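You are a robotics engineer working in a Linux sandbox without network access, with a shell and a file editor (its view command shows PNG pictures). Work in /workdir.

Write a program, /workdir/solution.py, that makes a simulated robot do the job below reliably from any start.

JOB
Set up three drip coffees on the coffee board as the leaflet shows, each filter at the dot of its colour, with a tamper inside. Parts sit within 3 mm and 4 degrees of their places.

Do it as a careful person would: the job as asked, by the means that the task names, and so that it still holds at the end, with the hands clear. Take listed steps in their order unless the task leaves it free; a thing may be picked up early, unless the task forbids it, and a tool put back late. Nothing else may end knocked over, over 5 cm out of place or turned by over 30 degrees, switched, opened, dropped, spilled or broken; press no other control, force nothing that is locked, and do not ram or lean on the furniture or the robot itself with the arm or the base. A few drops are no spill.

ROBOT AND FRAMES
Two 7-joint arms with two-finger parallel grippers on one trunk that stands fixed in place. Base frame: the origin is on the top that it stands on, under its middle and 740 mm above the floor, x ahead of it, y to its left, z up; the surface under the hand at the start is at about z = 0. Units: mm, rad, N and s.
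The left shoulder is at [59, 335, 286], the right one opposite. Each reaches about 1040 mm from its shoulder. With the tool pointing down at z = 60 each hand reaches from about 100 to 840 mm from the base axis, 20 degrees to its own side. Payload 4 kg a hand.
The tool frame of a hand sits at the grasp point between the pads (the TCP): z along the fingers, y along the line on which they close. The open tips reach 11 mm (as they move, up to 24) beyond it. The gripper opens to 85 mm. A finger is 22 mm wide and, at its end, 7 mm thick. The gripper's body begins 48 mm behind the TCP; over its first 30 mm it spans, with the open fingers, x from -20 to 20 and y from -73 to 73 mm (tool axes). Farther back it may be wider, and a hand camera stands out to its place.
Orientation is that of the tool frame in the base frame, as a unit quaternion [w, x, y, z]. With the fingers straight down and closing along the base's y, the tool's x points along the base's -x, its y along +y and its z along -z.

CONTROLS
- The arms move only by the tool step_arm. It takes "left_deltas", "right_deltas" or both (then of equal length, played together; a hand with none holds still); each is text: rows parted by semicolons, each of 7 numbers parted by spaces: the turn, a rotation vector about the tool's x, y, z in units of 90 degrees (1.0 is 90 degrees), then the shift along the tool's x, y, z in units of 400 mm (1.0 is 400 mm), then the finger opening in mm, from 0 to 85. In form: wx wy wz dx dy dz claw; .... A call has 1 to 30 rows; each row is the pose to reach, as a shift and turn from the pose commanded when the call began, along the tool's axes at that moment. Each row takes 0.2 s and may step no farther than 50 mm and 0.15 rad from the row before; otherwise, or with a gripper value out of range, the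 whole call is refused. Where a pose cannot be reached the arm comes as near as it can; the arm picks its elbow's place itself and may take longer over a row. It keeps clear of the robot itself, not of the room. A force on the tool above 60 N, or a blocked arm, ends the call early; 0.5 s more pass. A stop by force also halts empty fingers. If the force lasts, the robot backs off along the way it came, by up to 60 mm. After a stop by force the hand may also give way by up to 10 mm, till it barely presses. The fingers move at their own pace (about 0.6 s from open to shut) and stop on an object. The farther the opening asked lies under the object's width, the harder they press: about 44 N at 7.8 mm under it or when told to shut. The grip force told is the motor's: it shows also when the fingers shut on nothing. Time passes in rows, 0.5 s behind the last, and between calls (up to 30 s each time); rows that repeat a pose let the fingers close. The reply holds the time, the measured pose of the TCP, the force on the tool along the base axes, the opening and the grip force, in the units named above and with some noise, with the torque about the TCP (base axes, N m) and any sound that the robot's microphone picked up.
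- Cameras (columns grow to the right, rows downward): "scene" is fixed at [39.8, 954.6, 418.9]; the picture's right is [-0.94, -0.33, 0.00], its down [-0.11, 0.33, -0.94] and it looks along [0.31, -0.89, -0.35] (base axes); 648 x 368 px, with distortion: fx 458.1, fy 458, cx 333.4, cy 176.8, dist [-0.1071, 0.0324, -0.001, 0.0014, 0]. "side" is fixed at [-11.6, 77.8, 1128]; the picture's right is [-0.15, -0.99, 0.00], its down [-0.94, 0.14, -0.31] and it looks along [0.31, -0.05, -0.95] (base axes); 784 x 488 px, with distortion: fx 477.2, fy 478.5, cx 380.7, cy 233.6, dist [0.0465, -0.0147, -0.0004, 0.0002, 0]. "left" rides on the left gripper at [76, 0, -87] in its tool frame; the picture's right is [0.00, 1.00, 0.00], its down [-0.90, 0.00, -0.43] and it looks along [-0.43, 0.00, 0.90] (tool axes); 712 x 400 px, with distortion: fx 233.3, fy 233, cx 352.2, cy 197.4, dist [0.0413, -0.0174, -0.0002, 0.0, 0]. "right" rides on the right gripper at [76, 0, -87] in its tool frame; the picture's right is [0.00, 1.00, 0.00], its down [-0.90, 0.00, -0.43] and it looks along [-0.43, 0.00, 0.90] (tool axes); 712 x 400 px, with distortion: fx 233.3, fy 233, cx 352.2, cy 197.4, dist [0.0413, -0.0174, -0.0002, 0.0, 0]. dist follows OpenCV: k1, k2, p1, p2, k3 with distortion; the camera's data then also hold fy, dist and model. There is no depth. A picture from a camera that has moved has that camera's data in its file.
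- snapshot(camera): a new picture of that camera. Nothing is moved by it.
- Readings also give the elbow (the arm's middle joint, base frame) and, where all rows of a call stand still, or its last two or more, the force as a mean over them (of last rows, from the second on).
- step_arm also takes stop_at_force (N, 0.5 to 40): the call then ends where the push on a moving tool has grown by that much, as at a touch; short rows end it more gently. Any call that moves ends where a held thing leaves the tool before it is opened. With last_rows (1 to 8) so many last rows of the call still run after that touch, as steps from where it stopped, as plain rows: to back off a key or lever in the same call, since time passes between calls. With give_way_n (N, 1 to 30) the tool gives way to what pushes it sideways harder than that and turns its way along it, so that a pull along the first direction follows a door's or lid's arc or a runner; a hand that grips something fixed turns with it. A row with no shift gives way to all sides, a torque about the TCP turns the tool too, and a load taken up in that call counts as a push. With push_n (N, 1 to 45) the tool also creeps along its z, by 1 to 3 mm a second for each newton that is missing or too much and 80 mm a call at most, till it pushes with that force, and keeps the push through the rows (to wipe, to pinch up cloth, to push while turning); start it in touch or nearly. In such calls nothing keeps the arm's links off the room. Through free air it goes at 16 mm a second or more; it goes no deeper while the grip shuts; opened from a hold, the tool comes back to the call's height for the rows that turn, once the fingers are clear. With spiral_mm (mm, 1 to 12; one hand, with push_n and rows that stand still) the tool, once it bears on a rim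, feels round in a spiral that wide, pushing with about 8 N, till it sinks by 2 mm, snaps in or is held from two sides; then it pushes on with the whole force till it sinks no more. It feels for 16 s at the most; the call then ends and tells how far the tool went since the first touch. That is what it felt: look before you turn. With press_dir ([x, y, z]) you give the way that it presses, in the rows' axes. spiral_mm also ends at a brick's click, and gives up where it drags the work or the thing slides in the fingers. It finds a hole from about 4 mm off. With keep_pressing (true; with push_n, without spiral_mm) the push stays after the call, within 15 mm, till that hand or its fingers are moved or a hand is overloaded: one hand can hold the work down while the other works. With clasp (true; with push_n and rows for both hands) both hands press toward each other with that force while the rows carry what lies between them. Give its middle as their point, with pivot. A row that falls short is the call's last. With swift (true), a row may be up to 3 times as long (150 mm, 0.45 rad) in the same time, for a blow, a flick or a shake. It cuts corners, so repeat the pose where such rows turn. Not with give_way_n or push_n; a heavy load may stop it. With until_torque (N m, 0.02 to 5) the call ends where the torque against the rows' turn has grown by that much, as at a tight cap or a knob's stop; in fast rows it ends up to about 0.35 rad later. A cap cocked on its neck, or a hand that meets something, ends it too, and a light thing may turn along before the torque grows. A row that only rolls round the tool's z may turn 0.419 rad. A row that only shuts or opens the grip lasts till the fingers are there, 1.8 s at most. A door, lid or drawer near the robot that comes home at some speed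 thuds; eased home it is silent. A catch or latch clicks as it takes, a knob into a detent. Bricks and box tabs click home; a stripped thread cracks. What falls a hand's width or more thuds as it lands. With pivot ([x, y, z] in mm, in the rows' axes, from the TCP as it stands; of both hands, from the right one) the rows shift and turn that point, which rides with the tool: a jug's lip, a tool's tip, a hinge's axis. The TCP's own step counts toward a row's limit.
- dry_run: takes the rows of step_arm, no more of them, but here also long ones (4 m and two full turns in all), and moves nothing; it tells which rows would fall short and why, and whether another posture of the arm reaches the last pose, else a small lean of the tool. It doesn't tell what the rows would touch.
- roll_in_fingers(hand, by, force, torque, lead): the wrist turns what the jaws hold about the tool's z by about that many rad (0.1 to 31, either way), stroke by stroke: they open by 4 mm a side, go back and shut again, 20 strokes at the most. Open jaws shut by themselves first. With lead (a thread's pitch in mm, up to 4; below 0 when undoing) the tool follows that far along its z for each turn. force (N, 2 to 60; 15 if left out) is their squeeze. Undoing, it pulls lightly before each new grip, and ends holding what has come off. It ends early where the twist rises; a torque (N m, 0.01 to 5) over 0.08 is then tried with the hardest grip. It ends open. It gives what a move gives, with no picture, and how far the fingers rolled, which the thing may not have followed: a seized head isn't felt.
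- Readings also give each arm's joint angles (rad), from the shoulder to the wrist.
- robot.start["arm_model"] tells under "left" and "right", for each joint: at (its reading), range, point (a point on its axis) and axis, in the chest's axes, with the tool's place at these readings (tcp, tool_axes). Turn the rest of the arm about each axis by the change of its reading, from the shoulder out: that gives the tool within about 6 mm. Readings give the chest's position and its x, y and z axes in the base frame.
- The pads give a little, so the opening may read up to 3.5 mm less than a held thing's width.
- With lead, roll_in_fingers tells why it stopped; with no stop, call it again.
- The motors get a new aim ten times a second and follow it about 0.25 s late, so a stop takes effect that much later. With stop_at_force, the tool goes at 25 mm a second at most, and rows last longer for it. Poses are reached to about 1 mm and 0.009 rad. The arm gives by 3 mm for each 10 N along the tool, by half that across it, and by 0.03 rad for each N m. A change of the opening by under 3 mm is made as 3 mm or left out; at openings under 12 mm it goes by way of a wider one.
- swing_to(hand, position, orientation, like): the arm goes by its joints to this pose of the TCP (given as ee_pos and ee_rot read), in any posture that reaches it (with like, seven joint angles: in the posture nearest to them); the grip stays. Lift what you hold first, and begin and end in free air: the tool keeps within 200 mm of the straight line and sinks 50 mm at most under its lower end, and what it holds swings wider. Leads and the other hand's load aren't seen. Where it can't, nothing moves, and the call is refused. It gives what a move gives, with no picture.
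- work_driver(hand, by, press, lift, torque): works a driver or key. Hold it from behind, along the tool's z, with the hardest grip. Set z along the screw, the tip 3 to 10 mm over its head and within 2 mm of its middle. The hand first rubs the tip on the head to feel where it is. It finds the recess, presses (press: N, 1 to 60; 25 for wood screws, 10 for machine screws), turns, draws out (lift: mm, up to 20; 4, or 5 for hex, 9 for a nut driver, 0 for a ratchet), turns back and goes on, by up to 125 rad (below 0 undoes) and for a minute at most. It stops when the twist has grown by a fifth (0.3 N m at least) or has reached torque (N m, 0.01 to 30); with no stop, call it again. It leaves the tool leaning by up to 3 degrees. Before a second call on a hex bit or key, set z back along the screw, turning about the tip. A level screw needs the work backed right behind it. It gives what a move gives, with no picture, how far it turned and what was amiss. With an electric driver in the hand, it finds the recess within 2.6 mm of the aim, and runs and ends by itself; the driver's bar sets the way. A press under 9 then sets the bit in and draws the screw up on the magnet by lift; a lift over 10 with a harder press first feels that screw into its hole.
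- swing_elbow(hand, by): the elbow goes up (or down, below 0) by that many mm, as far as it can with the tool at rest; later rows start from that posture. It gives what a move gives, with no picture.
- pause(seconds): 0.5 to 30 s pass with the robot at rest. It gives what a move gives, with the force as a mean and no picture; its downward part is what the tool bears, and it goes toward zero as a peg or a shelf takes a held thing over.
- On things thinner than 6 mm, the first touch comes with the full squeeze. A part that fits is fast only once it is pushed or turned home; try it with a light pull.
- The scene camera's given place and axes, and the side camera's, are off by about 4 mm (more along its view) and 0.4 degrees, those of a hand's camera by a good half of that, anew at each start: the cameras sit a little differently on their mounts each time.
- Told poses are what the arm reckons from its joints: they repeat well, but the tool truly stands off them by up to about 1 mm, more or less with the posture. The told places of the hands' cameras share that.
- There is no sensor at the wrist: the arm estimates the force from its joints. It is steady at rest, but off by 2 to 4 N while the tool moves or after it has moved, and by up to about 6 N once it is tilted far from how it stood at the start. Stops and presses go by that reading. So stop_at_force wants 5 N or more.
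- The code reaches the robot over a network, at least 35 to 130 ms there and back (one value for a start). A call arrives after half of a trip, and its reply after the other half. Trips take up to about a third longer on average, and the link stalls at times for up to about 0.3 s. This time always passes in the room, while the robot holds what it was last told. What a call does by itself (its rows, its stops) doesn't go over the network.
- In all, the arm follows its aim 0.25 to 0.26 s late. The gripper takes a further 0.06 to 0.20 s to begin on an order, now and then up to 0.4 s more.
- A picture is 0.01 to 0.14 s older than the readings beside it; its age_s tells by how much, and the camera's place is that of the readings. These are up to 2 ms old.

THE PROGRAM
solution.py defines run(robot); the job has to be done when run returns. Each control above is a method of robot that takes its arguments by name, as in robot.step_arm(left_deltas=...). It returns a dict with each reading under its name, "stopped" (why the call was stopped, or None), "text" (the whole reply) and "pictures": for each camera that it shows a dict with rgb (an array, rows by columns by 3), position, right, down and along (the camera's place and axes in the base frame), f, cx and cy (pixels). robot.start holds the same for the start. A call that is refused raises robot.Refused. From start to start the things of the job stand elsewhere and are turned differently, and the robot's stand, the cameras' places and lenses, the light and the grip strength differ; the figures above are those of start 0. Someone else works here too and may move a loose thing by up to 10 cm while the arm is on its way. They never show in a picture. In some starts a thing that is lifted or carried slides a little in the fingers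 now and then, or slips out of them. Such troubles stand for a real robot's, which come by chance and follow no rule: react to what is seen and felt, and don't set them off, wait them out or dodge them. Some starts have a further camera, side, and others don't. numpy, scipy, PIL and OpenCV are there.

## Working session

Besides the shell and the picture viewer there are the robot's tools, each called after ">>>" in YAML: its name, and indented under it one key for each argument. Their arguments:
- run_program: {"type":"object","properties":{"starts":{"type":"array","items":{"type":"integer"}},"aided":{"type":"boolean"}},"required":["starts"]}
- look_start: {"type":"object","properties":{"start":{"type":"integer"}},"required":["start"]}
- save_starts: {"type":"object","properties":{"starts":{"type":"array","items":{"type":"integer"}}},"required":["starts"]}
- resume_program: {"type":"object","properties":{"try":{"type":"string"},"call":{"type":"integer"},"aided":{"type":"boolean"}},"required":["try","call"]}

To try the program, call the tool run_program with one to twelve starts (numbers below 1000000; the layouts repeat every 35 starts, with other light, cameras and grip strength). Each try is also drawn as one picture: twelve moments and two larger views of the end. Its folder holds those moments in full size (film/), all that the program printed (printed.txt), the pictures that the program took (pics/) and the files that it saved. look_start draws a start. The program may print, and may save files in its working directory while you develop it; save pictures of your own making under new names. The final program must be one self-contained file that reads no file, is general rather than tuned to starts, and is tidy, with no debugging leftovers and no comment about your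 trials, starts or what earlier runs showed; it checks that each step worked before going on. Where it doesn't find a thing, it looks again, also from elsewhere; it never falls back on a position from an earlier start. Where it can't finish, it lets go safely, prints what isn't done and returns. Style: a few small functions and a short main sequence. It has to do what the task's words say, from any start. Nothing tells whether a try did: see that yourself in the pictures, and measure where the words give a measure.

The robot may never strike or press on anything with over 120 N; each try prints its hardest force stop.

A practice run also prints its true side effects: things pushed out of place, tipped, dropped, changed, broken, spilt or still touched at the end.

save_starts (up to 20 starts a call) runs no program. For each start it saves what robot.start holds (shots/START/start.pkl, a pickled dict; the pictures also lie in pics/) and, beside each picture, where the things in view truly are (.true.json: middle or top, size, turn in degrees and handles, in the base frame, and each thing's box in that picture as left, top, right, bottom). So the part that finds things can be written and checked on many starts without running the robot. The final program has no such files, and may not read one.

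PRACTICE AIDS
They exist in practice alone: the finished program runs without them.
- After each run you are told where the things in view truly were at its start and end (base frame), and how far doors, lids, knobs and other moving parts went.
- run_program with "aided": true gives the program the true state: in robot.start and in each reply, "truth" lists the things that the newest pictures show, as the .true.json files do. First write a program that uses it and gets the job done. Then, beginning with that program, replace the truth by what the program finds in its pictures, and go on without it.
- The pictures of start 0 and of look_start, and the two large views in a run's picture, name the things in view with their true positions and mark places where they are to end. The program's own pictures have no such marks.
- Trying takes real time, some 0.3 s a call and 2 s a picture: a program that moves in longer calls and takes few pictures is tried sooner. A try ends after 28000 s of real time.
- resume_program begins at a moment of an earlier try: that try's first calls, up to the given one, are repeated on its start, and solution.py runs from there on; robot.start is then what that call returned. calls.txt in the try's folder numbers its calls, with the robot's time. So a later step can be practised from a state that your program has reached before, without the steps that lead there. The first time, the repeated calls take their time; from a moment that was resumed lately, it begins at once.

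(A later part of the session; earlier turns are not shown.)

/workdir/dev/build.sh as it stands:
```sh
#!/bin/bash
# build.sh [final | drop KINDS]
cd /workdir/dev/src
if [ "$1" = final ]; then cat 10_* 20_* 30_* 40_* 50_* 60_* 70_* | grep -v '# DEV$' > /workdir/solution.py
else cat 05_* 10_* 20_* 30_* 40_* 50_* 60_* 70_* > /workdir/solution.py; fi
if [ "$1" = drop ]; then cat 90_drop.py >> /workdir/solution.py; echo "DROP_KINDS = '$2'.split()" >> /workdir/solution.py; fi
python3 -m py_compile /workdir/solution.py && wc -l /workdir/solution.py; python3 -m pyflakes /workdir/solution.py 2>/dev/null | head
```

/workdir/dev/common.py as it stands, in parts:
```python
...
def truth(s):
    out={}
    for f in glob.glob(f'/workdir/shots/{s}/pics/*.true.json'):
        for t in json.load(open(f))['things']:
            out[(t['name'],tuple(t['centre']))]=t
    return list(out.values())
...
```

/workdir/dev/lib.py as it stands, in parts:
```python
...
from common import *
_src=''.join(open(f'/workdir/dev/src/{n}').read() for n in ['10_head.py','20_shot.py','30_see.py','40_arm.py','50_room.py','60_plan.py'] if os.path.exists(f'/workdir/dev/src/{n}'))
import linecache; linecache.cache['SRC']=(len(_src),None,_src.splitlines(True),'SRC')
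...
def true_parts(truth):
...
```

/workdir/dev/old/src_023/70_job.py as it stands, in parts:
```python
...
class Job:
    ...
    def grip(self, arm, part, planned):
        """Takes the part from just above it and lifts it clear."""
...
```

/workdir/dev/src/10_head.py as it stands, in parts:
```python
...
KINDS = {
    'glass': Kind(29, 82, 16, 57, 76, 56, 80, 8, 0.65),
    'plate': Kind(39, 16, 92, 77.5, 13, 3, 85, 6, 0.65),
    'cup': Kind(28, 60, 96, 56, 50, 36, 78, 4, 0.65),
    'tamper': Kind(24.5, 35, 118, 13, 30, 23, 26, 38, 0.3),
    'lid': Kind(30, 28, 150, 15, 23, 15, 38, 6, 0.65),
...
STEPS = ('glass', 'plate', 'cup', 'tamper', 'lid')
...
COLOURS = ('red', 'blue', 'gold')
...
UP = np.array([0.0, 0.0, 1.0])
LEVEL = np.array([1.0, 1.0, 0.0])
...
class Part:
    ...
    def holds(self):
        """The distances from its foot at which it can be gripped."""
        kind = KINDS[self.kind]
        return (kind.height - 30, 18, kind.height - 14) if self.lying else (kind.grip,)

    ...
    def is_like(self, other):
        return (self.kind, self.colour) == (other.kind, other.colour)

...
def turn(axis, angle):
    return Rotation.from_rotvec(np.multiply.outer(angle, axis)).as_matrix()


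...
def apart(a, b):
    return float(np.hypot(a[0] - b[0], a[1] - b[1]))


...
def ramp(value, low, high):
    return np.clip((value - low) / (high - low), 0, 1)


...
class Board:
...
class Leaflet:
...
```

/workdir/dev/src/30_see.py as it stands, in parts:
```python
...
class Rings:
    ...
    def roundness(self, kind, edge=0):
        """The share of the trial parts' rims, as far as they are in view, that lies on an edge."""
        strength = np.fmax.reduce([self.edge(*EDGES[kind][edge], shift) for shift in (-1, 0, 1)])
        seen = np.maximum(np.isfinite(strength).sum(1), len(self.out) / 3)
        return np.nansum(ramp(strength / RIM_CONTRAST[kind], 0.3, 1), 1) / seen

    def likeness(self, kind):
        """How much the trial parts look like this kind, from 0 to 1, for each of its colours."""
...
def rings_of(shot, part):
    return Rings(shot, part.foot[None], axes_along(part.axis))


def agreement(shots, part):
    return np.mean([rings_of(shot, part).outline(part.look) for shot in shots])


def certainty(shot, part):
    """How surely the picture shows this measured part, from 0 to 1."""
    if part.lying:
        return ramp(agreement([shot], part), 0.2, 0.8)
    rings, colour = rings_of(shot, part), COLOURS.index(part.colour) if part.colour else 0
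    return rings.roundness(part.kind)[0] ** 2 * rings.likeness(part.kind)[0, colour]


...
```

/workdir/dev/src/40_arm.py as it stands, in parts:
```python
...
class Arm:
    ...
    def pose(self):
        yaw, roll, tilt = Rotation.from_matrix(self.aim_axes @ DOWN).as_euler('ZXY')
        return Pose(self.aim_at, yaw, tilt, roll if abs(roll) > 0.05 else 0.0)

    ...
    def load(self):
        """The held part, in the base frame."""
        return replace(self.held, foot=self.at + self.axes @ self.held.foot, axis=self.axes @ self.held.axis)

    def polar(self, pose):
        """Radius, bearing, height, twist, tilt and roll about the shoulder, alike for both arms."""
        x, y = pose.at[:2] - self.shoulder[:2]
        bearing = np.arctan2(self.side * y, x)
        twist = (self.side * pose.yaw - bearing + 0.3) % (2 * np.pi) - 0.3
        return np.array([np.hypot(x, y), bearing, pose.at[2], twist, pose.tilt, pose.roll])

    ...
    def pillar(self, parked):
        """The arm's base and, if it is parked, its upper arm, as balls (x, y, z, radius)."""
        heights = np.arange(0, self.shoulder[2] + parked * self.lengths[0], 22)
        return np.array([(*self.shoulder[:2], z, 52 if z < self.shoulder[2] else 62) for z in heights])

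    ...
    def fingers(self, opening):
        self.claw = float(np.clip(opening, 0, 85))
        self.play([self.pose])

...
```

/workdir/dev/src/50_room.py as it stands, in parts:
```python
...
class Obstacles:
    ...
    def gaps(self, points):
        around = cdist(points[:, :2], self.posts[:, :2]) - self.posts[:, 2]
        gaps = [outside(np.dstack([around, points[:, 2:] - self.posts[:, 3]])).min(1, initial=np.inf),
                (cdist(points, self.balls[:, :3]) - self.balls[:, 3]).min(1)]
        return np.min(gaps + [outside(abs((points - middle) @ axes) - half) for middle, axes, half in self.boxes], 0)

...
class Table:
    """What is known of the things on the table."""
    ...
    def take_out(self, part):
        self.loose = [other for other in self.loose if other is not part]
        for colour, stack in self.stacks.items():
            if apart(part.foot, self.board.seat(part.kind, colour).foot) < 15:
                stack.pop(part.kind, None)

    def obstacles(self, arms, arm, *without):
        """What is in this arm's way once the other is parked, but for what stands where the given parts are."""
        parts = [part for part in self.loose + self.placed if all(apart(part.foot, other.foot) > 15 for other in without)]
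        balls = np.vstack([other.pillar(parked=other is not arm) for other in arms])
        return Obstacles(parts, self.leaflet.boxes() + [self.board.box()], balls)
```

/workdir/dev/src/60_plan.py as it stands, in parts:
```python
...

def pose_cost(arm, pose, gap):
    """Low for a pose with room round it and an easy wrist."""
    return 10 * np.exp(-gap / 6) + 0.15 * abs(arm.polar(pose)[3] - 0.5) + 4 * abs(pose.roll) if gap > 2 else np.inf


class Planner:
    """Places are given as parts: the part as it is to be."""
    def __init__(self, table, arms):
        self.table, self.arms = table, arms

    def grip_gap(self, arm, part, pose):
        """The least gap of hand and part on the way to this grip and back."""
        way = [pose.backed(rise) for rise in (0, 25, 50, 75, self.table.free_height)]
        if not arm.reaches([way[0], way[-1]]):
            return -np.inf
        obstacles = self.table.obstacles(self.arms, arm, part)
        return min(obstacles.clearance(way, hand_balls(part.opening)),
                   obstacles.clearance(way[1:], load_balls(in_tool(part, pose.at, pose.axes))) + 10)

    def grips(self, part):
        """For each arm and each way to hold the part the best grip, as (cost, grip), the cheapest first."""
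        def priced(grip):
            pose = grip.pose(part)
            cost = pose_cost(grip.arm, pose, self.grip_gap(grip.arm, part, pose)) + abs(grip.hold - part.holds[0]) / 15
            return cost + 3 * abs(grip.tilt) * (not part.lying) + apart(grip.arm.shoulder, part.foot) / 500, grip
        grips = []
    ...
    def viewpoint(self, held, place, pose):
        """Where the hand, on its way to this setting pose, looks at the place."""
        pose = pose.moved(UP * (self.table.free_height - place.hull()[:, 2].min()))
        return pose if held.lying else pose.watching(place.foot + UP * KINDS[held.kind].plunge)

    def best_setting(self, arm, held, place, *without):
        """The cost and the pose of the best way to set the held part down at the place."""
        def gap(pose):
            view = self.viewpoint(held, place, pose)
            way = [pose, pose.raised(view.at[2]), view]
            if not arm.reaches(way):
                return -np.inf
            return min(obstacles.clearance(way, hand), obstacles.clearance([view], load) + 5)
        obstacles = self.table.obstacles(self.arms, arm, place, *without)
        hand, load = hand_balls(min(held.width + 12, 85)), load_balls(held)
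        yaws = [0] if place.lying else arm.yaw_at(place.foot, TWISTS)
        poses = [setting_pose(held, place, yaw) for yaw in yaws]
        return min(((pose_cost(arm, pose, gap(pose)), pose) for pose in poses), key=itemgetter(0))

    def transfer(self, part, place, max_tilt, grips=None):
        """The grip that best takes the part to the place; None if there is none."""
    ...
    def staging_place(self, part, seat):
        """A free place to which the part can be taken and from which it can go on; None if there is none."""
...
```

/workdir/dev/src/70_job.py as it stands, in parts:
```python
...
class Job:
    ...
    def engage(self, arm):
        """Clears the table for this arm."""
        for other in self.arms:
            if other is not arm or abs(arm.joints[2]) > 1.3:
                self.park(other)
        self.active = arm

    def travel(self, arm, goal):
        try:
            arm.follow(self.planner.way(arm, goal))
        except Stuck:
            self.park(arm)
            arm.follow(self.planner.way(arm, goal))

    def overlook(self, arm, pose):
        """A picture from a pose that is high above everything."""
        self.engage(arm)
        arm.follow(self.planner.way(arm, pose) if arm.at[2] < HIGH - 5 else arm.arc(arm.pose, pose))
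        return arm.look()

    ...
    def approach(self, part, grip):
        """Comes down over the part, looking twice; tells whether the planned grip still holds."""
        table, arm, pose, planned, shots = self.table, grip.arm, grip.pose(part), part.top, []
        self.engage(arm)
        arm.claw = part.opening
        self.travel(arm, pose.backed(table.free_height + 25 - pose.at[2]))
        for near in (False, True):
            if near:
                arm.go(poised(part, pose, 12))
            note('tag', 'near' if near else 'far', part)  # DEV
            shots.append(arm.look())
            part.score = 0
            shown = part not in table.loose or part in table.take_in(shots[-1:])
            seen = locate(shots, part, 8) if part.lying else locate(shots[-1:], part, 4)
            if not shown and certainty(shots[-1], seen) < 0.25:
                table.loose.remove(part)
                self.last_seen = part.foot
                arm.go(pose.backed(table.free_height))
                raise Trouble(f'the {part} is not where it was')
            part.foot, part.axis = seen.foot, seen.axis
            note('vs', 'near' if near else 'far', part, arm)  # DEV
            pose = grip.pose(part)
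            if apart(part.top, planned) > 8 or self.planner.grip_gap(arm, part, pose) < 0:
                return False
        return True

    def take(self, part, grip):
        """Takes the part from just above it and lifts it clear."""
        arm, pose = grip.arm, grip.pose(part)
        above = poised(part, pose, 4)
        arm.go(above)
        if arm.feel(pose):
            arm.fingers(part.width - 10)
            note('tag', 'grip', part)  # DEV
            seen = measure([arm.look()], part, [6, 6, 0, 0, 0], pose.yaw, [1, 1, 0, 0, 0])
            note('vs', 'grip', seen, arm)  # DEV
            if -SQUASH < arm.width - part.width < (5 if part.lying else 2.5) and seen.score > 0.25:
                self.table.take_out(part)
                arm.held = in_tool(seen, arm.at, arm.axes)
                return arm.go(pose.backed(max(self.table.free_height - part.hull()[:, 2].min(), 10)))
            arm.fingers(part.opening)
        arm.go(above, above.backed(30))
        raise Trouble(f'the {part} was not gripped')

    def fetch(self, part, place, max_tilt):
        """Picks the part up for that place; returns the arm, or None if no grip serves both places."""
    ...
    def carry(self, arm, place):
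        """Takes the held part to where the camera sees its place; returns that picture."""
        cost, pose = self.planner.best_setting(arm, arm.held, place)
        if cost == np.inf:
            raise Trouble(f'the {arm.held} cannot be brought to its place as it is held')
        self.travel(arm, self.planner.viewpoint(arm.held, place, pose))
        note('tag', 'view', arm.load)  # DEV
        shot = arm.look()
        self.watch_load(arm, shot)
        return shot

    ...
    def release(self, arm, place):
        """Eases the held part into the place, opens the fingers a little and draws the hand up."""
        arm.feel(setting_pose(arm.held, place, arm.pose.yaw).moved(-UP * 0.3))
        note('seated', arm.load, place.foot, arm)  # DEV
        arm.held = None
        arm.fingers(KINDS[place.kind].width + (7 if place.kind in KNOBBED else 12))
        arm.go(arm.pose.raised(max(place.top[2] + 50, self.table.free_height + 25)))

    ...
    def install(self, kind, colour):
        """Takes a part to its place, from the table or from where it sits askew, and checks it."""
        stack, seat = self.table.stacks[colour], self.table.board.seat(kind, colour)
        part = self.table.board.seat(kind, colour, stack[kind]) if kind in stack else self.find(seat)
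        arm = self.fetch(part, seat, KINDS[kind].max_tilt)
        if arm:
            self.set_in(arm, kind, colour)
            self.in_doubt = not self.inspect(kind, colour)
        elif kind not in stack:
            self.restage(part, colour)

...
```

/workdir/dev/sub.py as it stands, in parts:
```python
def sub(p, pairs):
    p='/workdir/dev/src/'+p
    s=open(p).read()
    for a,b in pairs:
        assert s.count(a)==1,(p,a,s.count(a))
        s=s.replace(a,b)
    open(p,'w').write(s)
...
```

```bash
cd /workdir/dev; cat sub.py; python3 - <<'E'
from sub import *
sub('30_see.py',[('''    """How surely the picture shows this measured part, from 0 to 1."""
    if part.lying:
        return ramp(agreement([shot], part), 0.2, 0.8)
    rings, colour = rings_of(shot, part), COLOURS.index(part.colour) if part.colour else 0
    return rings.roundness(part.kind)[0] ** 2 * rings.likeness(part.kind)[0, colour]
''','''    """How surely the picture shows this measured, upright part, from 0 to 1."""
    rings, colour = rings_of(shot, part), COLOURS.index(part.colour) if part.colour else 0
    return rings.roundness(part.kind)[0] ** 2 * rings.likeness(part.kind)[0, colour]


def is_there(shot, part):
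    return agreement([shot], part) > 0.4 or not part.lying and certainty(shot, part) > 0.25
''')])
sub('40_arm.py',[('''        """The arm's base and, if it is parked, its upper arm, as balls (x, y, z, radius)."""''','''        """The room kept round the arm's base and, if it is parked, its upper arm, as balls (x, y, z, radius)."""'''),
('z, 52 if z < self.shoulder[2] else 62)','z, 66 if z < self.shoulder[2] else 74)')])
sub('60_plan.py',[('''def pose_cost(arm, pose, gap):
    """Low for a pose with room round it and an easy wrist."""
    return 10 * np.exp(-gap / 6) + 0.15 * abs(arm.polar(pose)[3] - 0.5) + 4 * abs(pose.roll) if gap > 2 else np.inf


''',''),
('''        self.table, self.arms = table, arms

''','''        self.table, self.arms = table, arms
        self.tried = []  # the arms and poses of the grips and settings tried since the last one that worked

    def pose_cost(self, arm, pose, gap):
        """Low for a pose with room round it and an easy wrist that is unlike those tried in vain."""
        if gap <= 2:
            return np.inf
        repeats = sum(1 + 6 * ramp(np.linalg.norm(old.axes - pose.axes), 0.8, 0)
                      for other, old in self.tried if other is arm and apart(old.at, pose.at) < 40)
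        return 10 * np.exp(-gap / 6) + 0.15 * abs(arm.polar(pose)[3] - 0.5) + 4 * abs(pose.roll) + repeats

'''),
('''            cost = pose_cost(grip.arm, pose, self.grip_gap(grip.arm, part, pose)) + abs(grip.hold - part.holds[0]) / 15
''','''            cost = self.pose_cost(grip.arm, pose, self.grip_gap(grip.arm, part, pose)) + abs(grip.hold - part.holds[0]) / 15
'''),
('((pose_cost(arm, pose, gap(pose)), pose)','((self.pose_cost(arm, pose, gap(pose)), pose)')])
sub('70_job.py',[('''        self.engage(arm)
        arm.claw = part.opening
''','''        self.planner.tried.append((arm, pose))
        self.engage(arm)
        arm.claw = part.opening
'''),
("if not shown and certainty(shots[-1], seen) < 0.25:","if not shown and not is_there(shots[-1], seen):"),
('''                self.table.take_out(part)
''','''                self.table.take_out(part)
                self.planner.tried.clear()
'''),
('''        self.travel(arm, self.planner.viewpoint(arm.held, place, pose))
''','''        self.planner.tried.append((arm, pose))
        self.travel(arm, self.planner.viewpoint(arm.held, place, pose))
'''),
('''        arm.held = None
        arm.fingers(KINDS''','''        arm.held = None
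        self.planner.tried.clear()
        arm.fingers(KINDS'''),
('''        arm = self.fetch(part, seat, KINDS[kind].max_tilt)
        if arm:
''','''        stubborn = kind not in stack and len(self.planner.tried) >= 3
        arm = None if stubborn else self.fetch(part, seat, KINDS[kind].max_tilt)
        if arm:
''')])
E
cat t_cover.py
```

```text
def sub(p, pairs):
    p='/workdir/dev/src/'+p
    s=open(p).read()
    for a,b in pairs:
        assert s.count(a)==1,(p,a,s.count(a))
        s=s.replace(a,b)
    open(p,'w').write(s)
def between(p,a,b,new):
    p='/workdir/dev/src/'+p
    s=open(p).read(); i=s.index(a); j=s.index(b,i) if b else len(s)
    open(p,'w').write(s[:i]+new+s[j:])
from lib import *
import re,types,time,sys,collections
from multiprocessing import Pool
def world(run):
    txt=open(f'/workdir/runs/{run}/printed.txt').read().split('\n'); k=[i for i,x in enumerate(txt) if x.startswith('board')][0]
    n=[float(x) for x in re.findall(r'-?\d+\.?\d*',txt[k])]
    T=Table(); T.board=Board(np.array(n[:3]),np.radians(n[3]),COLOURS); T.leaflet=Leaflet(np.array(n[4:7]),np.radians(n[7]))
    for c,kind,x,y in re.findall(r'(red |blue |gold |)(\w+) \[(-?\d+) (-?\d+)\]',txt[k+1]): T.loose.append(Part(kind,c.strip() or None,np.array([float(x),float(y),0])))
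    robot=types.SimpleNamespace(start=load(int(run.split('start')[1])%35)); arms=[Arm(robot,'left'),Arm(robot,'right')]
    for a in arms:
        p=a.from_polar(350,1.25); a.at=a.aim_at=p.at; a.axes=a.aim_axes=p.axes; a.elbow=a.from_polar(120,1.25,680).at
    return T,Planner(T,arms)
def work(a):
    run,seed=a; rng=np.random.default_rng(seed); T,P=world(run); kind=('glass','cup')[seed%2]; t0=time.time()
    done=STEPS.index(kind)*3+rng.integers(3)
    for (kk,c) in list(product(STEPS,COLOURS))[:done]:
        seat=T.board.seat(kk,c); T.loose.remove(min((p for p in T.loose if p.is_like(seat)),key=lambda p:apart(p.foot,seat.foot))); T.stacks[c][kk]=np.zeros(3)
    seat=T.board.seat(kind,COLOURS[done%3]); part=min((p for p in T.loose if p.is_like(seat)),key=lambda p:apart(p.foot,seat.foot)); T.loose.remove(part)
    O=T.obstacles(P.arms,None)
    for _ in range(300):
        a=rng.uniform(0,2*np.pi); q=part.laid(part.foot+rng.uniform(40,110)*np.array([np.cos(a),np.sin(a),0]),a+rng.normal()*0.6)
        if O.gaps(np.linspace(q.foot+20*q.axis,q.top-20*q.axis,3)*LEVEL+UP*20).min()>26 and 60<q.middle[0]<720 and abs(q.middle[1])<680: break
    if rng.random()<0.5:
        d=np.cross(UP,q.axis)*rng.choice([-2,2])
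        for _ in range(40):
            n=replace(q,foot=q.foot+d)
            if O.gaps(np.linspace(n.foot+20*n.axis,n.top-20*n.axis,3)*LEVEL+UP*24).min()<26 or n.middle[0]<60: break
            q=n
    T.loose.append(q); steps=[]
    for _ in range(5):
        near=sorted((p for p in T.loose if p.kind in STEPS),key=lambda p:apart(p.middle,q.middle))
        for o in (p for p in near if apart(p.middle,q.middle)<140):
            pl=P.staging_place(o,T.board.seat(o.kind,o.colour or 'blue'))
            if pl: break
        if not pl: steps.append('FAIL'); break
        T.loose.remove(o); T.loose.append(pl)
        steps.append('neighbour' if o is not q else 'relay' if pl.lying else 'up')
        if o is q: q=pl
        if not q.lying: break
    else: steps.append('LOOP')
    im=None; best=None
    if steps[-1]!='up':
        G=[(P.grip_gap(arm,q,Grip(arm,h,np.pi*f,t,r).pose(q)),arm.hand,f,round(t,2)) for t,arm,f,r,h in product(TILTS,P.arms,(0,1),ROLLS,q.holds)]; best=max(G); best=(round(best[0],1),)+best[1:]
        im=np.full((260,260,3),255,np.uint8); px=lambda X:np.int32(130-(np.asarray(X)[...,[1,0]]-q.middle[[1,0]])*0.6)
        B=lambda b:cv2.convexHull(px(b[0]+(np.array(list(product((-1,1),repeat=3)))*b[2])@b[1].T))
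        for b in T.leaflet.boxes()+[T.board.box()]+MAST_BOXES: cv2.polylines(im,[B(b)],True,(120,80,0),1)
        for p in T.loose+T.placed: cv2.polylines(im,[cv2.convexHull(px(p.hull()))],True,(255,0,0) if p is q else (0,0,0),1); cv2.putText(im,p.kind[0],tuple(px(p.top)),0,.4,(0,0,255))
        for a in P.arms: cv2.circle(im,tuple(px(a.shoulder)),31,(0,150,0),1)
        cv2.putText(im,str(best[0]),(2,12),0,.45,(255,0,255)); im[0]=im[:,0]=0
    return run,kind,tuple(steps),q.middle.round(),round(np.degrees(q.heading)),best,im,round(time.time()-t0)
if __name__=='__main__':
    runs=[os.path.basename(d) for d in sorted(glob.glob('/workdir/runs/01[18]_*'))]
    R=Pool(2).map(work,[(r,i*10+s) for i,r in enumerate(runs) for s in range(int(sys.argv[1]))],1)
    print(collections.Counter((k,s) for _,k,s,*_ in R), 'time',np.percentile([r[-1] for r in R],[50,90,100]))
    for r in R:
        if r[2][-1]!='up': print(*r[:6])
    save('c',grid([r[6] for r in R if r[6] is not None][:18],6))
```

>>> save_starts:
  starts: [25,26,27,28,29,30,31,32,33,34]

```text
shots/25: start.pkl, pics/000_scene.true.json, pics/000_right.true.json, pics/000_left.true.json, pics/000_side.true.json
shots/26: start.pkl, pics/000_scene.true.json, pics/000_right.true.json, pics/000_left.true.json, pics/000_side.true.json
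shots/27: start.pkl, pics/000_scene.true.json, pics/000_right.true.json, pics/000_left.true.json, pics/000_side.true.json
shots/28: start.pkl, pics/000_scene.true.json, pics/000_right.true.json, pics/000_left.true.json, pics/000_side.true.json
shots/29: start.pkl, pics/000_scene.true.json, pics/000_right.true.json, pics/000_left.true.json, pics/000_side.true.json
shots/30: start.pkl, pics/000_scene.true.json, pics/000_right.true.json, pics/000_left.true.json, pics/000_side.true.json
shots/31: start.pkl, pics/000_scene.true.json, pics/000_right.true.json, pics/000_left.true.json, pics/000_side.true.json
shots/32: start.pkl, pics/000_scene.true.json, pics/000_right.true.json, pics/000_left.true.json, pics/000_side.true.json
shots/33: start.pkl, pics/000_scene.true.json, pics/000_right.true.json, pics/000_left.true.json, pics/000_side.true.json
shots/34: start.pkl, pics/000_scene.true.json, pics/000_right.true.json, pics/000_left.true.json, pics/000_side.true.json
```

```bash
cd /workdir/dev; ls ../shots | sort -n | tr '\n' ' '; python3 - <<'E'
from common import *
for t in truth(3):
    if not any(k in t['name'] for k in ('glass','plate','cup','tamper','filter lid')): print({k:v for k,v in t.items() if k!='box'})
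E
grep -h "^board" ../runs/025_start{9,10}/printed.txt; python3 -c "
from common import *
for s in (9,10): print([(t['name'],t['centre'],t['yaw']) for t in truth(s) if t['name'] in('leaflet','coffee board')])"
```

```text
0 1 2 3 4 5 6 7 8 9 10 11 12 13 14 15 16 17 18 19 20 21 22 23 24 25 26 27 28 29 30 31 32 33 34 {'name': 'leaflet', 'centre': [654.0, 19.0, 133.0], 'size': [420.0, 193.0, 265.0], 'yaw': -88.0, 'tilt': 0, 'foot_top_z': [0.0, 265.0]}
board [337.8 -0.6 0.0] -0.11 ('red', 'blue', 'gold') leaflet [556 -48 0] -1.7 parts 16 t 117.9
board [338.2 0.8 0.0] -0.28 ('red', 'blue', 'gold') leaflet [555 4 0] -3.4 parts 16 t 110.1
[('leaflet', [652.0, -53.0, 133.0], -91.0)]
[('leaflet', [654.0, -3.0, 133.0], -94.0)]
```

```bash
cd /workdir/dev; export OMP_NUM_THREADS=1 OPENBLAS_NUM_THREADS=1; cat > t_all.py <<'E'
"""t_all.py N: plans the whole job offline on all layouts; seeds > 0 move parts by up to 10 cm"""
from lib import *
import re,types,time,sys,collections
from multiprocessing import Pool
BOARDS={25:(338,100),26:(288,-50),27:(338,-100),28:(338,100),29:(338,0),30:(338,0),31:(288,100),32:(338,100),33:(338,100),34:(338,200)}; LEAF={}
for f in glob.glob('/workdir/runs/0[12]*/printed.txt'):
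    for x in open(f):
        if x.startswith('board') and 'leaflet' in x:
            n=[float(v) for v in re.findall(r'-?\d+\.?\d*',x)]; k=int(f.split('start')[1].split('/')[0])%35; BOARDS[k]=n[:2]; LEAF[k]=n[4:8]
def world(k):
    tr=truth(k); T=Table(); b=[t for t in tr if t['name']=='coffee board']; lf=[t for t in tr if t['name']=='leaflet']
    if k not in BOARDS and not b or k not in LEAF and not lf: return None,None
    T.board=Board(np.array([*(BOARDS[k] if k in BOARDS else b[0]['centre'][:2]),0.]),0,COLOURS)
    if lf: yaw=np.radians(lf[0]['yaw']+90); T.leaflet=Leaflet(np.array(lf[0]['centre'])*LEVEL-turn(UP,yaw)[:,0]*96.5,yaw)
    else: T.leaflet=Leaflet(np.array(LEAF[k][:3]),np.radians(LEAF[k][3]))
    for p in true_parts(tr):
        if all(apart(p.foot,o.foot)>10 for o in T.loose): T.loose.append(p)
    robot=types.SimpleNamespace(start=load(k)); arms=[Arm(robot,'left'),Arm(robot,'right')]
    return T,Planner(T,arms)
def work(a):
    k,seed=a; rng=np.random.default_rng(seed*100+k); T,P=world(k); log=[]
    if T is None: return k,seed,['no data']
    for kind,c in product(STEPS,COLOURS):
        seat=T.board.seat(kind,c); known=[p for p in T.loose if p.is_like(seat)]
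        if known:
            part=min(known,key=lambda p:apart(p.foot,seat.foot))
            if seed:
                T.loose.remove(part); O=T.obstacles(P.arms,None); T.loose.append(part)
                for _ in range(50):
                    a=rng.uniform(0,7); f=part.foot+rng.uniform(30,100)*np.array([np.cos(a),np.sin(a),0])
                    if O.gaps(f[None]+UP*10)[0]>KINDS[kind].radius+MARGIN and f[0]>-20 and abs(f[1])<680: part.foot=f; break
            for _ in range(5):
                g=P.transfer(part,seat,KINDS[kind].max_tilt)
                if g:
                    gap=P.grip_gap(g.arm,part,g.pose(part))
                    if gap<5 and not seed: log.append(f'{part} gap {gap:.0f}')
                    break
                near=sorted((p for p in T.loose if p.kind in STEPS),key=lambda p:apart(p.middle,part.middle))
                for o in (p for p in near if apart(p.middle,part.middle)<140):
                    pl=P.staging_place(o,T.board.seat(o.kind,o.colour or c))
                    if pl: break
                if not pl: log.append(f'FAIL {part} {part.foot[:2].round()}'); break
                log.append(f'restage {o} {o.foot[:2].round()}'+(' neighbour' if o is not part else '')); o.foot=pl.foot
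            T.loose.remove(part)
        else: log.append(f'unknown {seat}')
        T.stacks[c][kind]=np.zeros(3)
    return k,seed,log
MARGIN=15
if __name__=='__main__':
    R=Pool(2).map(work,[(k,s) for k in range(35) for s in range(int(sys.argv[1]),int(sys.argv[2]))],1)
    for k,s,log in R:
        log=[x for x in log if not s or 'FAIL' in x]
        if log: print(k,s,log)
    print(len(R),'runs; restages',sum('restage' in x for r in R for x in r[2]),'fails',sum('FAIL' in x for r in R for x in r[2]))
E
time python3 t_all.py 0 1
```

```text
2 0 ['restage tamper [ 167. -414.]']
5 0 ['tamper gap 3']
17 0 ['restage tamper [ 160. -412.]']
24 0 ['tamper gap 3']
28 0 ['no data']
31 0 ['restage tamper [ 160. -403.]']
32 0 ['no data']
34 0 ['no data']
35 runs; restages 3 fails 0
real	1m2.162s
user	2m1.211s
sys	0m0.108s
```

```bash
cd /workdir/dev; export OMP_NUM_THREADS=1 OPENBLAS_NUM_THREADS=1; time python3 t_all.py 1 4
```

```text
105 runs; restages 8 fails 0
real	3m17.065s
user	6m27.055s
sys	0m0.197s
```

```bash
cd /workdir/dev; grep -n "tried\|is_there\|66 if" src/*.py | cut -c1-170; ./build.sh
```

```text
src/30_see.py:156:def is_there(shot, part):
src/40_arm.py:123:        return np.array([(*self.shoulder[:2], z, 66 if z < self.shoulder[2] else 74) for z in heights])
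src/60_plan.py:50:        self.tried = []  # the arms and poses of the grips and settings tried since the last one that worked
src/60_plan.py:53:        """Low for a pose with room round it and an easy wrist that is unlike those tried in vain."""
src/60_plan.py:57:                      for other, old in self.tried if other is arm and apart(old.at, pose.at) < 40)
src/70_job.py:137:        self.planner.tried.append((arm, pose))
src/70_job.py:149:            if not shown and not is_there(shots[-1], seen):
src/70_job.py:173:                self.planner.tried.clear()
src/70_job.py:204:        self.planner.tried.append((arm, pose))
src/70_job.py:250:        self.planner.tried.clear()
src/70_job.py:336:        stubborn = kind not in stack and len(self.planner.tried) >= 3
1542 /workdir/solution.py
```

>>> run_program:
  starts: [31,52,72,60,61,62,63,64,65,67,68,69]
  aided: true

```text
start 31: the program ran to its end; ended at 636 s after 422 calls; force stops 0; side effects: none; picture: runs/031_start31/film.png
truly, at the start (base frame, mm): small coffee glass middle [167.0, 305.0, 41.0], turned 129.0 degrees; red drip plate middle [415.0, 340.0, 8.0], turned -53.0 degrees; red filter cup middle [-6.0, -193.0, 30.0], turned -121.0 degrees; coffee tamper middle [160.0, -403.0, 18.0], turned -159.0 degrees; red filter lid middle [132.0, -142.0, 14.0], turned 121.0 degrees; small coffee glass middle [126.0, 184.0, 41.0], turned 173.0 degrees; blue drip plate middle [411.0, 175.0, 8.0], turned -99.0 degrees; blue filter cup middle [139.0, 28.0, 30.0], turned 10.0 degrees; coffee tamper middle [293.0, -440.0, 18.0], turned 74.0 degrees; blue filter lid middle [410.0, 13.0, 14.0], turned 80.0 degrees; small coffee glass middle [523.0, 402.0, 41.0], turned 110.0 degrees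; gold drip plate middle [71.0, 486.0, 8.0], turned -118.0 degrees; gold filter cup middle [143.0, -254.0, 30.0], turned -170.0 degrees; coffee tamper middle [399.0, -293.0, 18.0], turned -4.0 degrees; gold filter lid middle [537.0, -304.0, 14.0], turned 8.0 degrees; leaflet middle [602.0, 111.0, 133.0], turned -86.0 degrees
truly, at the end (base frame, mm): small coffee glass middle [294.0, 208.0, 57.0], turned 13.0 degrees; red drip plate middle [295.0, 209.0, 100.0], turned -53.0 degrees; red filter cup middle [294.0, 209.0, 126.0], turned -97.0 degrees; coffee tamper middle [293.0, 101.0, 136.0], turned -46.0 degrees; red filter lid middle [294.0, 209.0, 164.0], turned 160.0 degrees; small coffee glass middle [294.0, 101.0, 57.0], turned 149.0 degrees; blue drip plate middle [295.0, 99.0, 100.0], turned 30.0 degrees; blue filter cup middle [294.0, 101.0, 126.0], turned -4.0 degrees; coffee tamper middle [294.0, -6.0, 136.0], turned 152.0 degrees; blue filter lid middle [294.0, 101.0, 164.0], turned 2.0 degrees; small coffee glass middle [295.0, -9.0, 57.0], turned -2.0 degrees; gold drip plate middle [295.0, -7.0, 100.0], turned 50.0 degrees; gold filter cup middle [295.0, -7.0, 126.0], turned -40.0 degrees; coffee tamper middle [294.0, 209.0, 136.0], turned 56.0 degrees; gold filter lid middle [295.0, -7.0, 164.0], turned 59.0 degrees
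 0 w 14.8 in tool [0.1 -0.3 39.3]
  held  [0.2 0.9 -0.6] lean -0.3 score 1.00 err [-0.6 0.4 -0.1] tilt 0 tool tilt -0.00
  below gold cup score 1.00 err [-1.2 0.8 0.0] tilt 0 off [-0.3 0.3]
  held  [0.3 -0.0 0.2] lean -0.2 score 0.99 err [-1.1 0.8 -0.4] tilt 0 tool tilt -0.00
  over gold lid [0.0 -0.2 10.2]
  seated gold lid [0.4 0.5 -0.2]
  check gold lid score 0.93 err [-0.6 0.6 0.0] tilt 0 off [1.3 1.0]
  cup off [1.3 1.  0. ]
All three coffees are set up.
robot time 635.7 wall 1116 cpu 58
                                                                                                                                                                                                                                                                                                                                                                                                                                                                                                                                                                                                                                                                                                                                                                                                                                                                                                                                                                                                                                                                                                                                                                                                                                                                                                                                                                                                                                                                                                                                                                                                                                                                                                                                                                                                                                                                                                                                                                              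                                                                                                  .

start 52: the program ran to its end; ended at 628 s after 423 calls; force stops 0; side effects: none; picture: runs/031_start52/film.png
truly, at the start (base frame, mm): small coffee glass middle [397.0, 344.0, 41.0], turned -51.0 degrees; red drip plate middle [423.0, 510.0, 8.0], turned 137.0 degrees; red filter cup middle [544.0, -405.0, 30.0], turned 159.0 degrees; coffee tamper middle [160.0, -412.0, 18.0], turned 109.0 degrees; red filter lid middle [117.0, 1.0, 14.0], turned 18.0 degrees; small coffee glass middle [479.0, -11.0, 41.0], turned 129.0 degrees; blue drip plate middle [454.0, 167.0, 8.0], turned -88.0 degrees; blue filter cup middle [103.0, -215.0, 30.0], turned -78.0 degrees; coffee tamper middle [259.0, -282.0, 18.0], turned -104.0 degrees; blue filter lid middle [631.0, -226.0, 14.0], turned 144.0 degrees; small coffee glass middle [550.0, 491.0, 41.0], turned -15.0 degrees; gold drip plate middle [281.0, 575.0, 8.0], turned 4.0 degrees; gold filter cup middle [422.0, -278.0, 30.0], turned -31.0 degrees; coffee tamper middle [418.0, -402.0, 18.0], turned 33.0 degrees; gold filter lid middle [200.0, 131.0, 14.0], turned -126.0 degrees; leaflet middle [661.0, 71.0, 133.0], turned -92.0 degrees
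truly, at the end (base frame, mm): small coffee glass middle [344.0, 208.0, 57.0], turned -76.0 degrees; red drip plate middle [346.0, 208.0, 100.0], turned 117.0 degrees; red filter cup middle [345.0, 209.0, 126.0], turned -131.0 degrees; coffee tamper middle [346.0, -7.0, 136.0], turned -73.0 degrees; red filter lid middle [345.0, 209.0, 164.0], turned 45.0 degrees; small coffee glass middle [344.0, 101.0, 57.0], turned 164.0 degrees; blue drip plate middle [345.0, 100.0, 100.0], turned 106.0 degrees; blue filter cup middle [345.0, 100.0, 126.0], turned 28.0 degrees; coffee tamper middle [346.0, 209.0, 136.0], turned -100.0 degrees; blue filter lid middle [344.0, 101.0, 164.0], turned -140.0 degrees; small coffee glass middle [344.0, -9.0, 57.0], turned -83.0 degrees; gold drip plate middle [346.0, -9.0, 100.0], turned -109.0 degrees; gold filter cup middle [345.0, -7.0, 126.0], turned 23.0 degrees; coffee tamper middle [344.0, 100.0, 136.0], turned 101.0 degrees; gold filter lid middle [345.0, -8.0, 164.0], turned -150.0 degrees
lt 0 w 14.8 in tool [-0.0 0.1 39.3]
  held  [0.3 0.2 -0.3] lean -0.1 score 0.99 err [-1.6 0.7 -0.6] tilt 0 tool tilt 0.00
  below gold cup score 0.98 err [-0.8 0.1 0.0] tilt 0 off [0.6 0.4]
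  held  [0.2 -0.1 -0.2] lean -0.1 score 1.00 err [-1.7 0.6 -1.1] tilt 0 tool tilt 0.01
  over gold lid [0.3 0.1 11.0]
  seated gold lid [-0.1 0.3 -0.3]
  check gold lid score 0.84 err [-1.6 0.2 0.0] tilt 0 off [0.8 0.1]
  cup off [0.8 0.1 0. ]
All three coffees are set up.
robot time 628.2 wall 1074 cpu 60
                                                                                                                                                                                                                                                                                                                                                                                                                                                                                                                                                                                                                                                                                                                                                                                                                                                                                                                                                                                                                                                                                                                                                                                                                                                                                                                                                                                                                                                                                                                                                                                                                                                                                                                                                                                                                                                                                                                                                                                                                                                                                .

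start 72: the program ran to its end; ended at 662 s after 426 calls; force stops 0; side effects: none; picture: runs/031_start72/film.png
truly, at the start (base frame, mm): small coffee glass middle [140.0, 185.0, 41.0], turned -12.0 degrees; red drip plate middle [331.0, 330.0, 8.0], turned -7.0 degrees; red filter cup middle [493.0, -59.0, 30.0], turned -63.0 degrees; coffee tamper middle [167.0, -414.0, 18.0], turned -158.0 degrees; red filter lid middle [317.0, -241.0, 14.0], turned 160.0 degrees; small coffee glass middle [449.0, 300.0, 41.0], turned 66.0 degrees; blue drip plate middle [446.0, 416.0, 8.0], turned 105.0 degrees; blue filter cup middle [315.0, -413.0, 30.0], turned -75.0 degrees; coffee tamper middle [456.0, -554.0, 18.0], turned -73.0 degrees; blue filter lid middle [574.0, -353.0, 14.0], turned 152.0 degrees; small coffee glass middle [468.0, 133.0, 41.0], turned -99.0 degrees; gold drip plate middle [174.0, 348.0, 8.0], turned -19.0 degrees; gold filter cup middle [226.0, -14.0, 30.0], turned -169.0 degrees; coffee tamper middle [403.0, -437.0, 18.0], turned -98.0 degrees; gold filter lid middle [130.0, -92.0, 14.0], turned -70.0 degrees; coffee board middle [338.0, 0.0, 12.0], turned -90.0 degrees
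truly, at the end (base frame, mm): small coffee glass middle [345.0, -1.0, 57.0], turned -44.0 degrees; red drip plate middle [346.0, 107.0, 100.0], turned -65.0 degrees; red filter cup middle [344.0, 108.0, 126.0], turned -38.0 degrees; coffee tamper middle [345.0, -1.0, 136.0], turned -44.0 degrees; red filter lid middle [345.0, 108.0, 164.0], turned -177.0 degrees; small coffee glass middle [345.0, -109.0, 57.0], turned -2.0 degrees; blue drip plate middle [346.0, -1.0, 100.0], turned 28.0 degrees; blue filter cup middle [344.0, -1.0, 126.0], turned 7.0 degrees; coffee tamper middle [344.0, -109.0, 136.0], turned -5.0 degrees; blue filter lid middle [344.0, -1.0, 164.0], turned -157.0 degrees; small coffee glass middle [344.0, 107.0, 57.0], turned -111.0 degrees; gold drip plate middle [344.0, -108.0, 100.0], turned -158.0 degrees; gold filter cup middle [343.0, -109.0, 126.0], turned -177.0 degrees; coffee tamper middle [344.0, 109.0, 136.0], turned -24.0 degrees; gold filter lid middle [344.0, -109.0, 164.0], turned -88.0 degrees
 0.0 -0.5] tilt 0 tool tilt -0.00
  dots 0 rms  [0.0 0.0] [0.00] 
  below gold cup score 1.00 err [-0.2 -0.6 0.0] tilt 0 off [-2.4 -1.7]
  NO DOTS
  held  [0.2 -0.1 0.4] lean -0.1 score 1.00 err [-1.0 -1.0 -0.3] tilt 0 tool tilt -0.00
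  over gold lid [0.7 0.1 10.7]
  seated gold lid [0.1 -0.1 0.2]
  dots 3 rms 0.03 [-2.6 -1.3] [0.37] 
  check gold lid score 0.87 err [-0.9 -0.6 0.0] tilt 0 off [0.1 -0.6]
  cup off [ 0.1 -0.6  0. ]
All three coffees are set up.
robot time 662.3 wall 1112 cpu 59
                                                                                                                                                                                                                                                                                                                                                                                                                                                                                                                                                                                                                                                                                                                                                                                                                                                                                                                                                                                                                                                                                                                                                                                                                                                                                                                                                                                                                                                                                                                                                                                                                                                                                                                                                                                                                                                                                                                                                                                                                                                                                .

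start 60: the program ran to its end; ended at 601 s after 378 calls; force stops 0; side effects: none; picture: runs/031_start60/film.png
truly, at the start (base frame, mm): small coffee glass middle [468.0, 168.0, 41.0], turned -103.0 degrees; red drip plate middle [344.0, 486.0, 8.0], turned 81.0 degrees; red filter cup middle [497.0, -21.0, 30.0], turned -35.0 degrees; coffee tamper middle [352.0, -223.0, 18.0], turned -4.0 degrees; red filter lid middle [119.0, -148.0, 14.0], turned -53.0 degrees; small coffee glass middle [314.0, 380.0, 41.0], turned -111.0 degrees; blue drip plate middle [501.0, 430.0, 8.0], turned 0.0 degrees; blue filter cup middle [219.0, 98.0, 30.0], turned -89.0 degrees; coffee tamper middle [492.0, -275.0, 18.0], turned 1.0 degrees; blue filter lid middle [254.0, -202.0, 14.0], turned -126.0 degrees; small coffee glass middle [180.0, 289.0, 41.0], turned 162.0 degrees; gold drip plate middle [170.0, 481.0, 8.0], turned 41.0 degrees; gold filter cup middle [201.0, -14.0, 30.0], turned -115.0 degrees; coffee tamper middle [352.0, -359.0, 18.0], turned -145.0 degrees; gold filter lid middle [581.0, -396.0, 14.0], turned 89.0 degrees; coffee tin lid middle [650.0, 500.0, 92.0], turned -90.0 degrees
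truly, at the end (base frame, mm): small coffee glass middle [345.0, 208.0, 57.0], turned -105.0 degrees; red drip plate middle [344.0, 208.0, 100.0], turned 59.0 degrees; red filter cup middle [344.0, 209.0, 126.0], turned -23.0 degrees; coffee tamper middle [343.0, 209.0, 136.0], turned 39.0 degrees; red filter lid middle [343.0, 208.0, 164.0], turned 6.0 degrees; small coffee glass middle [345.0, -7.0, 57.0], turned 173.0 degrees; blue drip plate middle [345.0, 99.0, 100.0], turned 8.0 degrees; blue filter cup middle [345.0, 101.0, 126.0], turned -88.0 degrees; coffee tamper middle [344.0, 100.0, 136.0], turned 50.0 degrees; blue filter lid middle [344.0, 100.0, 164.0], turned -103.0 degrees; small coffee glass middle [345.0, 100.0, 57.0], turned 36.0 degrees; gold drip plate middle [345.0, -8.0, 100.0], turned -94.0 degrees; gold filter cup middle [345.0, -9.0, 126.0], turned -118.0 degrees; coffee tamper middle [344.0, -10.0, 136.0], turned -91.0 degrees; gold filter lid middle [344.0, -9.0, 164.0], turned 144.0 degrees
 tool [-0.5 -0.0 40.1]
  held SLID [-0.3 -1.0 -1.3] lean -0.2 score 1.00 err [0.2 -0.5 -0.8] tilt 1 tool tilt -0.00
  below gold cup score 1.00 err [0.7 -1.1 0.0] tilt 0 off [1.1 -0.5]
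  held  [-0.0 0.1 0.4] lean -0.1 score 1.00 err [0.5 -1.0 -1.1] tilt 1 tool tilt 0.00
  over gold lid [-0.0 0.5 10.9]
  seated gold lid [0.0 -0.3 -0.3]
  check gold lid score 0.85 err [0.7 -0.4 0.0] tilt 0 off [-0.1 -0.7]
  cup off [-0.1 -0.7  0. ]
All three coffees are set up.
robot time 601.0 wall 1011 cpu 55
                                                                                                                                                                                                                                                                                                                                                                                                                                                                                                                                                                                                                                                                                                                                                                                                                                                                                                                                                                                                                                                                                                                                                                                                                                                                                                                                                                                                                                                                                                                                                                                                                                                                                                                                                                                                                                                                                                                                                                                                                                                                                .

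start 61: the program ran to its end; ended at 557 s after 374 calls; force stops 0; side effects: none; picture: runs/031_start61/film.png
truly, at the start (base frame, mm): small coffee glass middle [209.0, 186.0, 41.0], turned 156.0 degrees; red drip plate middle [248.0, 377.0, 8.0], turned -102.0 degrees; red filter cup middle [552.0, -527.0, 30.0], turned 66.0 degrees; coffee tamper middle [212.0, -571.0, 18.0], turned -20.0 degrees; red filter lid middle [270.0, -358.0, 14.0], turned -127.0 degrees; small coffee glass middle [369.0, 246.0, 41.0], turned 62.0 degrees; blue drip plate middle [484.0, 299.0, 8.0], turned -154.0 degrees; blue filter cup middle [115.0, -131.0, 30.0], turned -126.0 degrees; coffee tamper middle [378.0, -319.0, 18.0], turned -76.0 degrees; blue filter lid middle [431.0, -48.0, 14.0], turned 111.0 degrees; small coffee glass middle [415.0, 80.0, 41.0], turned -49.0 degrees; gold drip plate middle [50.0, 196.0, 8.0], turned 48.0 degrees; gold filter cup middle [487.0, -327.0, 30.0], turned -134.0 degrees; coffee tamper middle [364.0, -428.0, 18.0], turned 86.0 degrees; gold filter lid middle [437.0, -178.0, 14.0], turned -7.0 degrees; leaflet middle [590.0, -49.0, 133.0], turned -88.0 degrees
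truly, at the end (base frame, mm): small coffee glass middle [294.0, -50.0, 57.0], turned 127.0 degrees; red drip plate middle [293.0, 58.0, 100.0], turned 120.0 degrees; red filter cup middle [294.0, 58.0, 126.0], turned 146.0 degrees; red filter lid middle [293.0, 58.0, 164.0], turned -61.0 degrees; small coffee glass middle [294.0, -158.0, 57.0], turned -2.0 degrees; blue drip plate middle [295.0, -51.0, 100.0], turned 93.0 degrees; blue filter cup middle [295.0, -50.0, 126.0], turned -116.0 degrees; coffee tamper middle [294.0, 58.0, 136.0], turned -19.0 degrees; blue filter lid middle [294.0, -50.0, 164.0], turned 168.0 degrees; small coffee glass middle [294.0, 59.0, 57.0], turned -63.0 degrees; gold drip plate middle [296.0, -157.0, 100.0], turned -51.0 degrees; gold filter cup middle [295.0, -158.0, 126.0], turned -83.0 degrees; coffee tamper middle [294.0, -50.0, 136.0], turned 154.0 degrees; gold filter lid middle [296.0, -157.0, 164.0], turned 37.0 degrees
 tilt 1 w 14.8 in tool [-0.2 0.3 39.4]
  held  [0.4 0.4 -0.0] lean -0.2 score 0.95 err [0.9 1.3 -0.3] tilt 1 tool tilt 0.00
  below gold cup score 1.00 err [1.4 0.7 0.0] tilt 0 off [-1.2 -1.1]
  held  [0.0 -0.0 -0.6] lean 0.1 score 1.00 err [1.3 1.3 -0.9] tilt 1 tool tilt 0.01
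  over gold lid [0.2 -0.1 11.3]
  seated gold lid [0.1 0.6 -0.5]
  check gold lid score 0.90 err [0.7 0.7 -0.0] tilt 0 off [1.4 0.8]
  cup off [1.4 0.8 0. ]
All three coffees are set up.
robot time 556.5 wall 995 cpu 55
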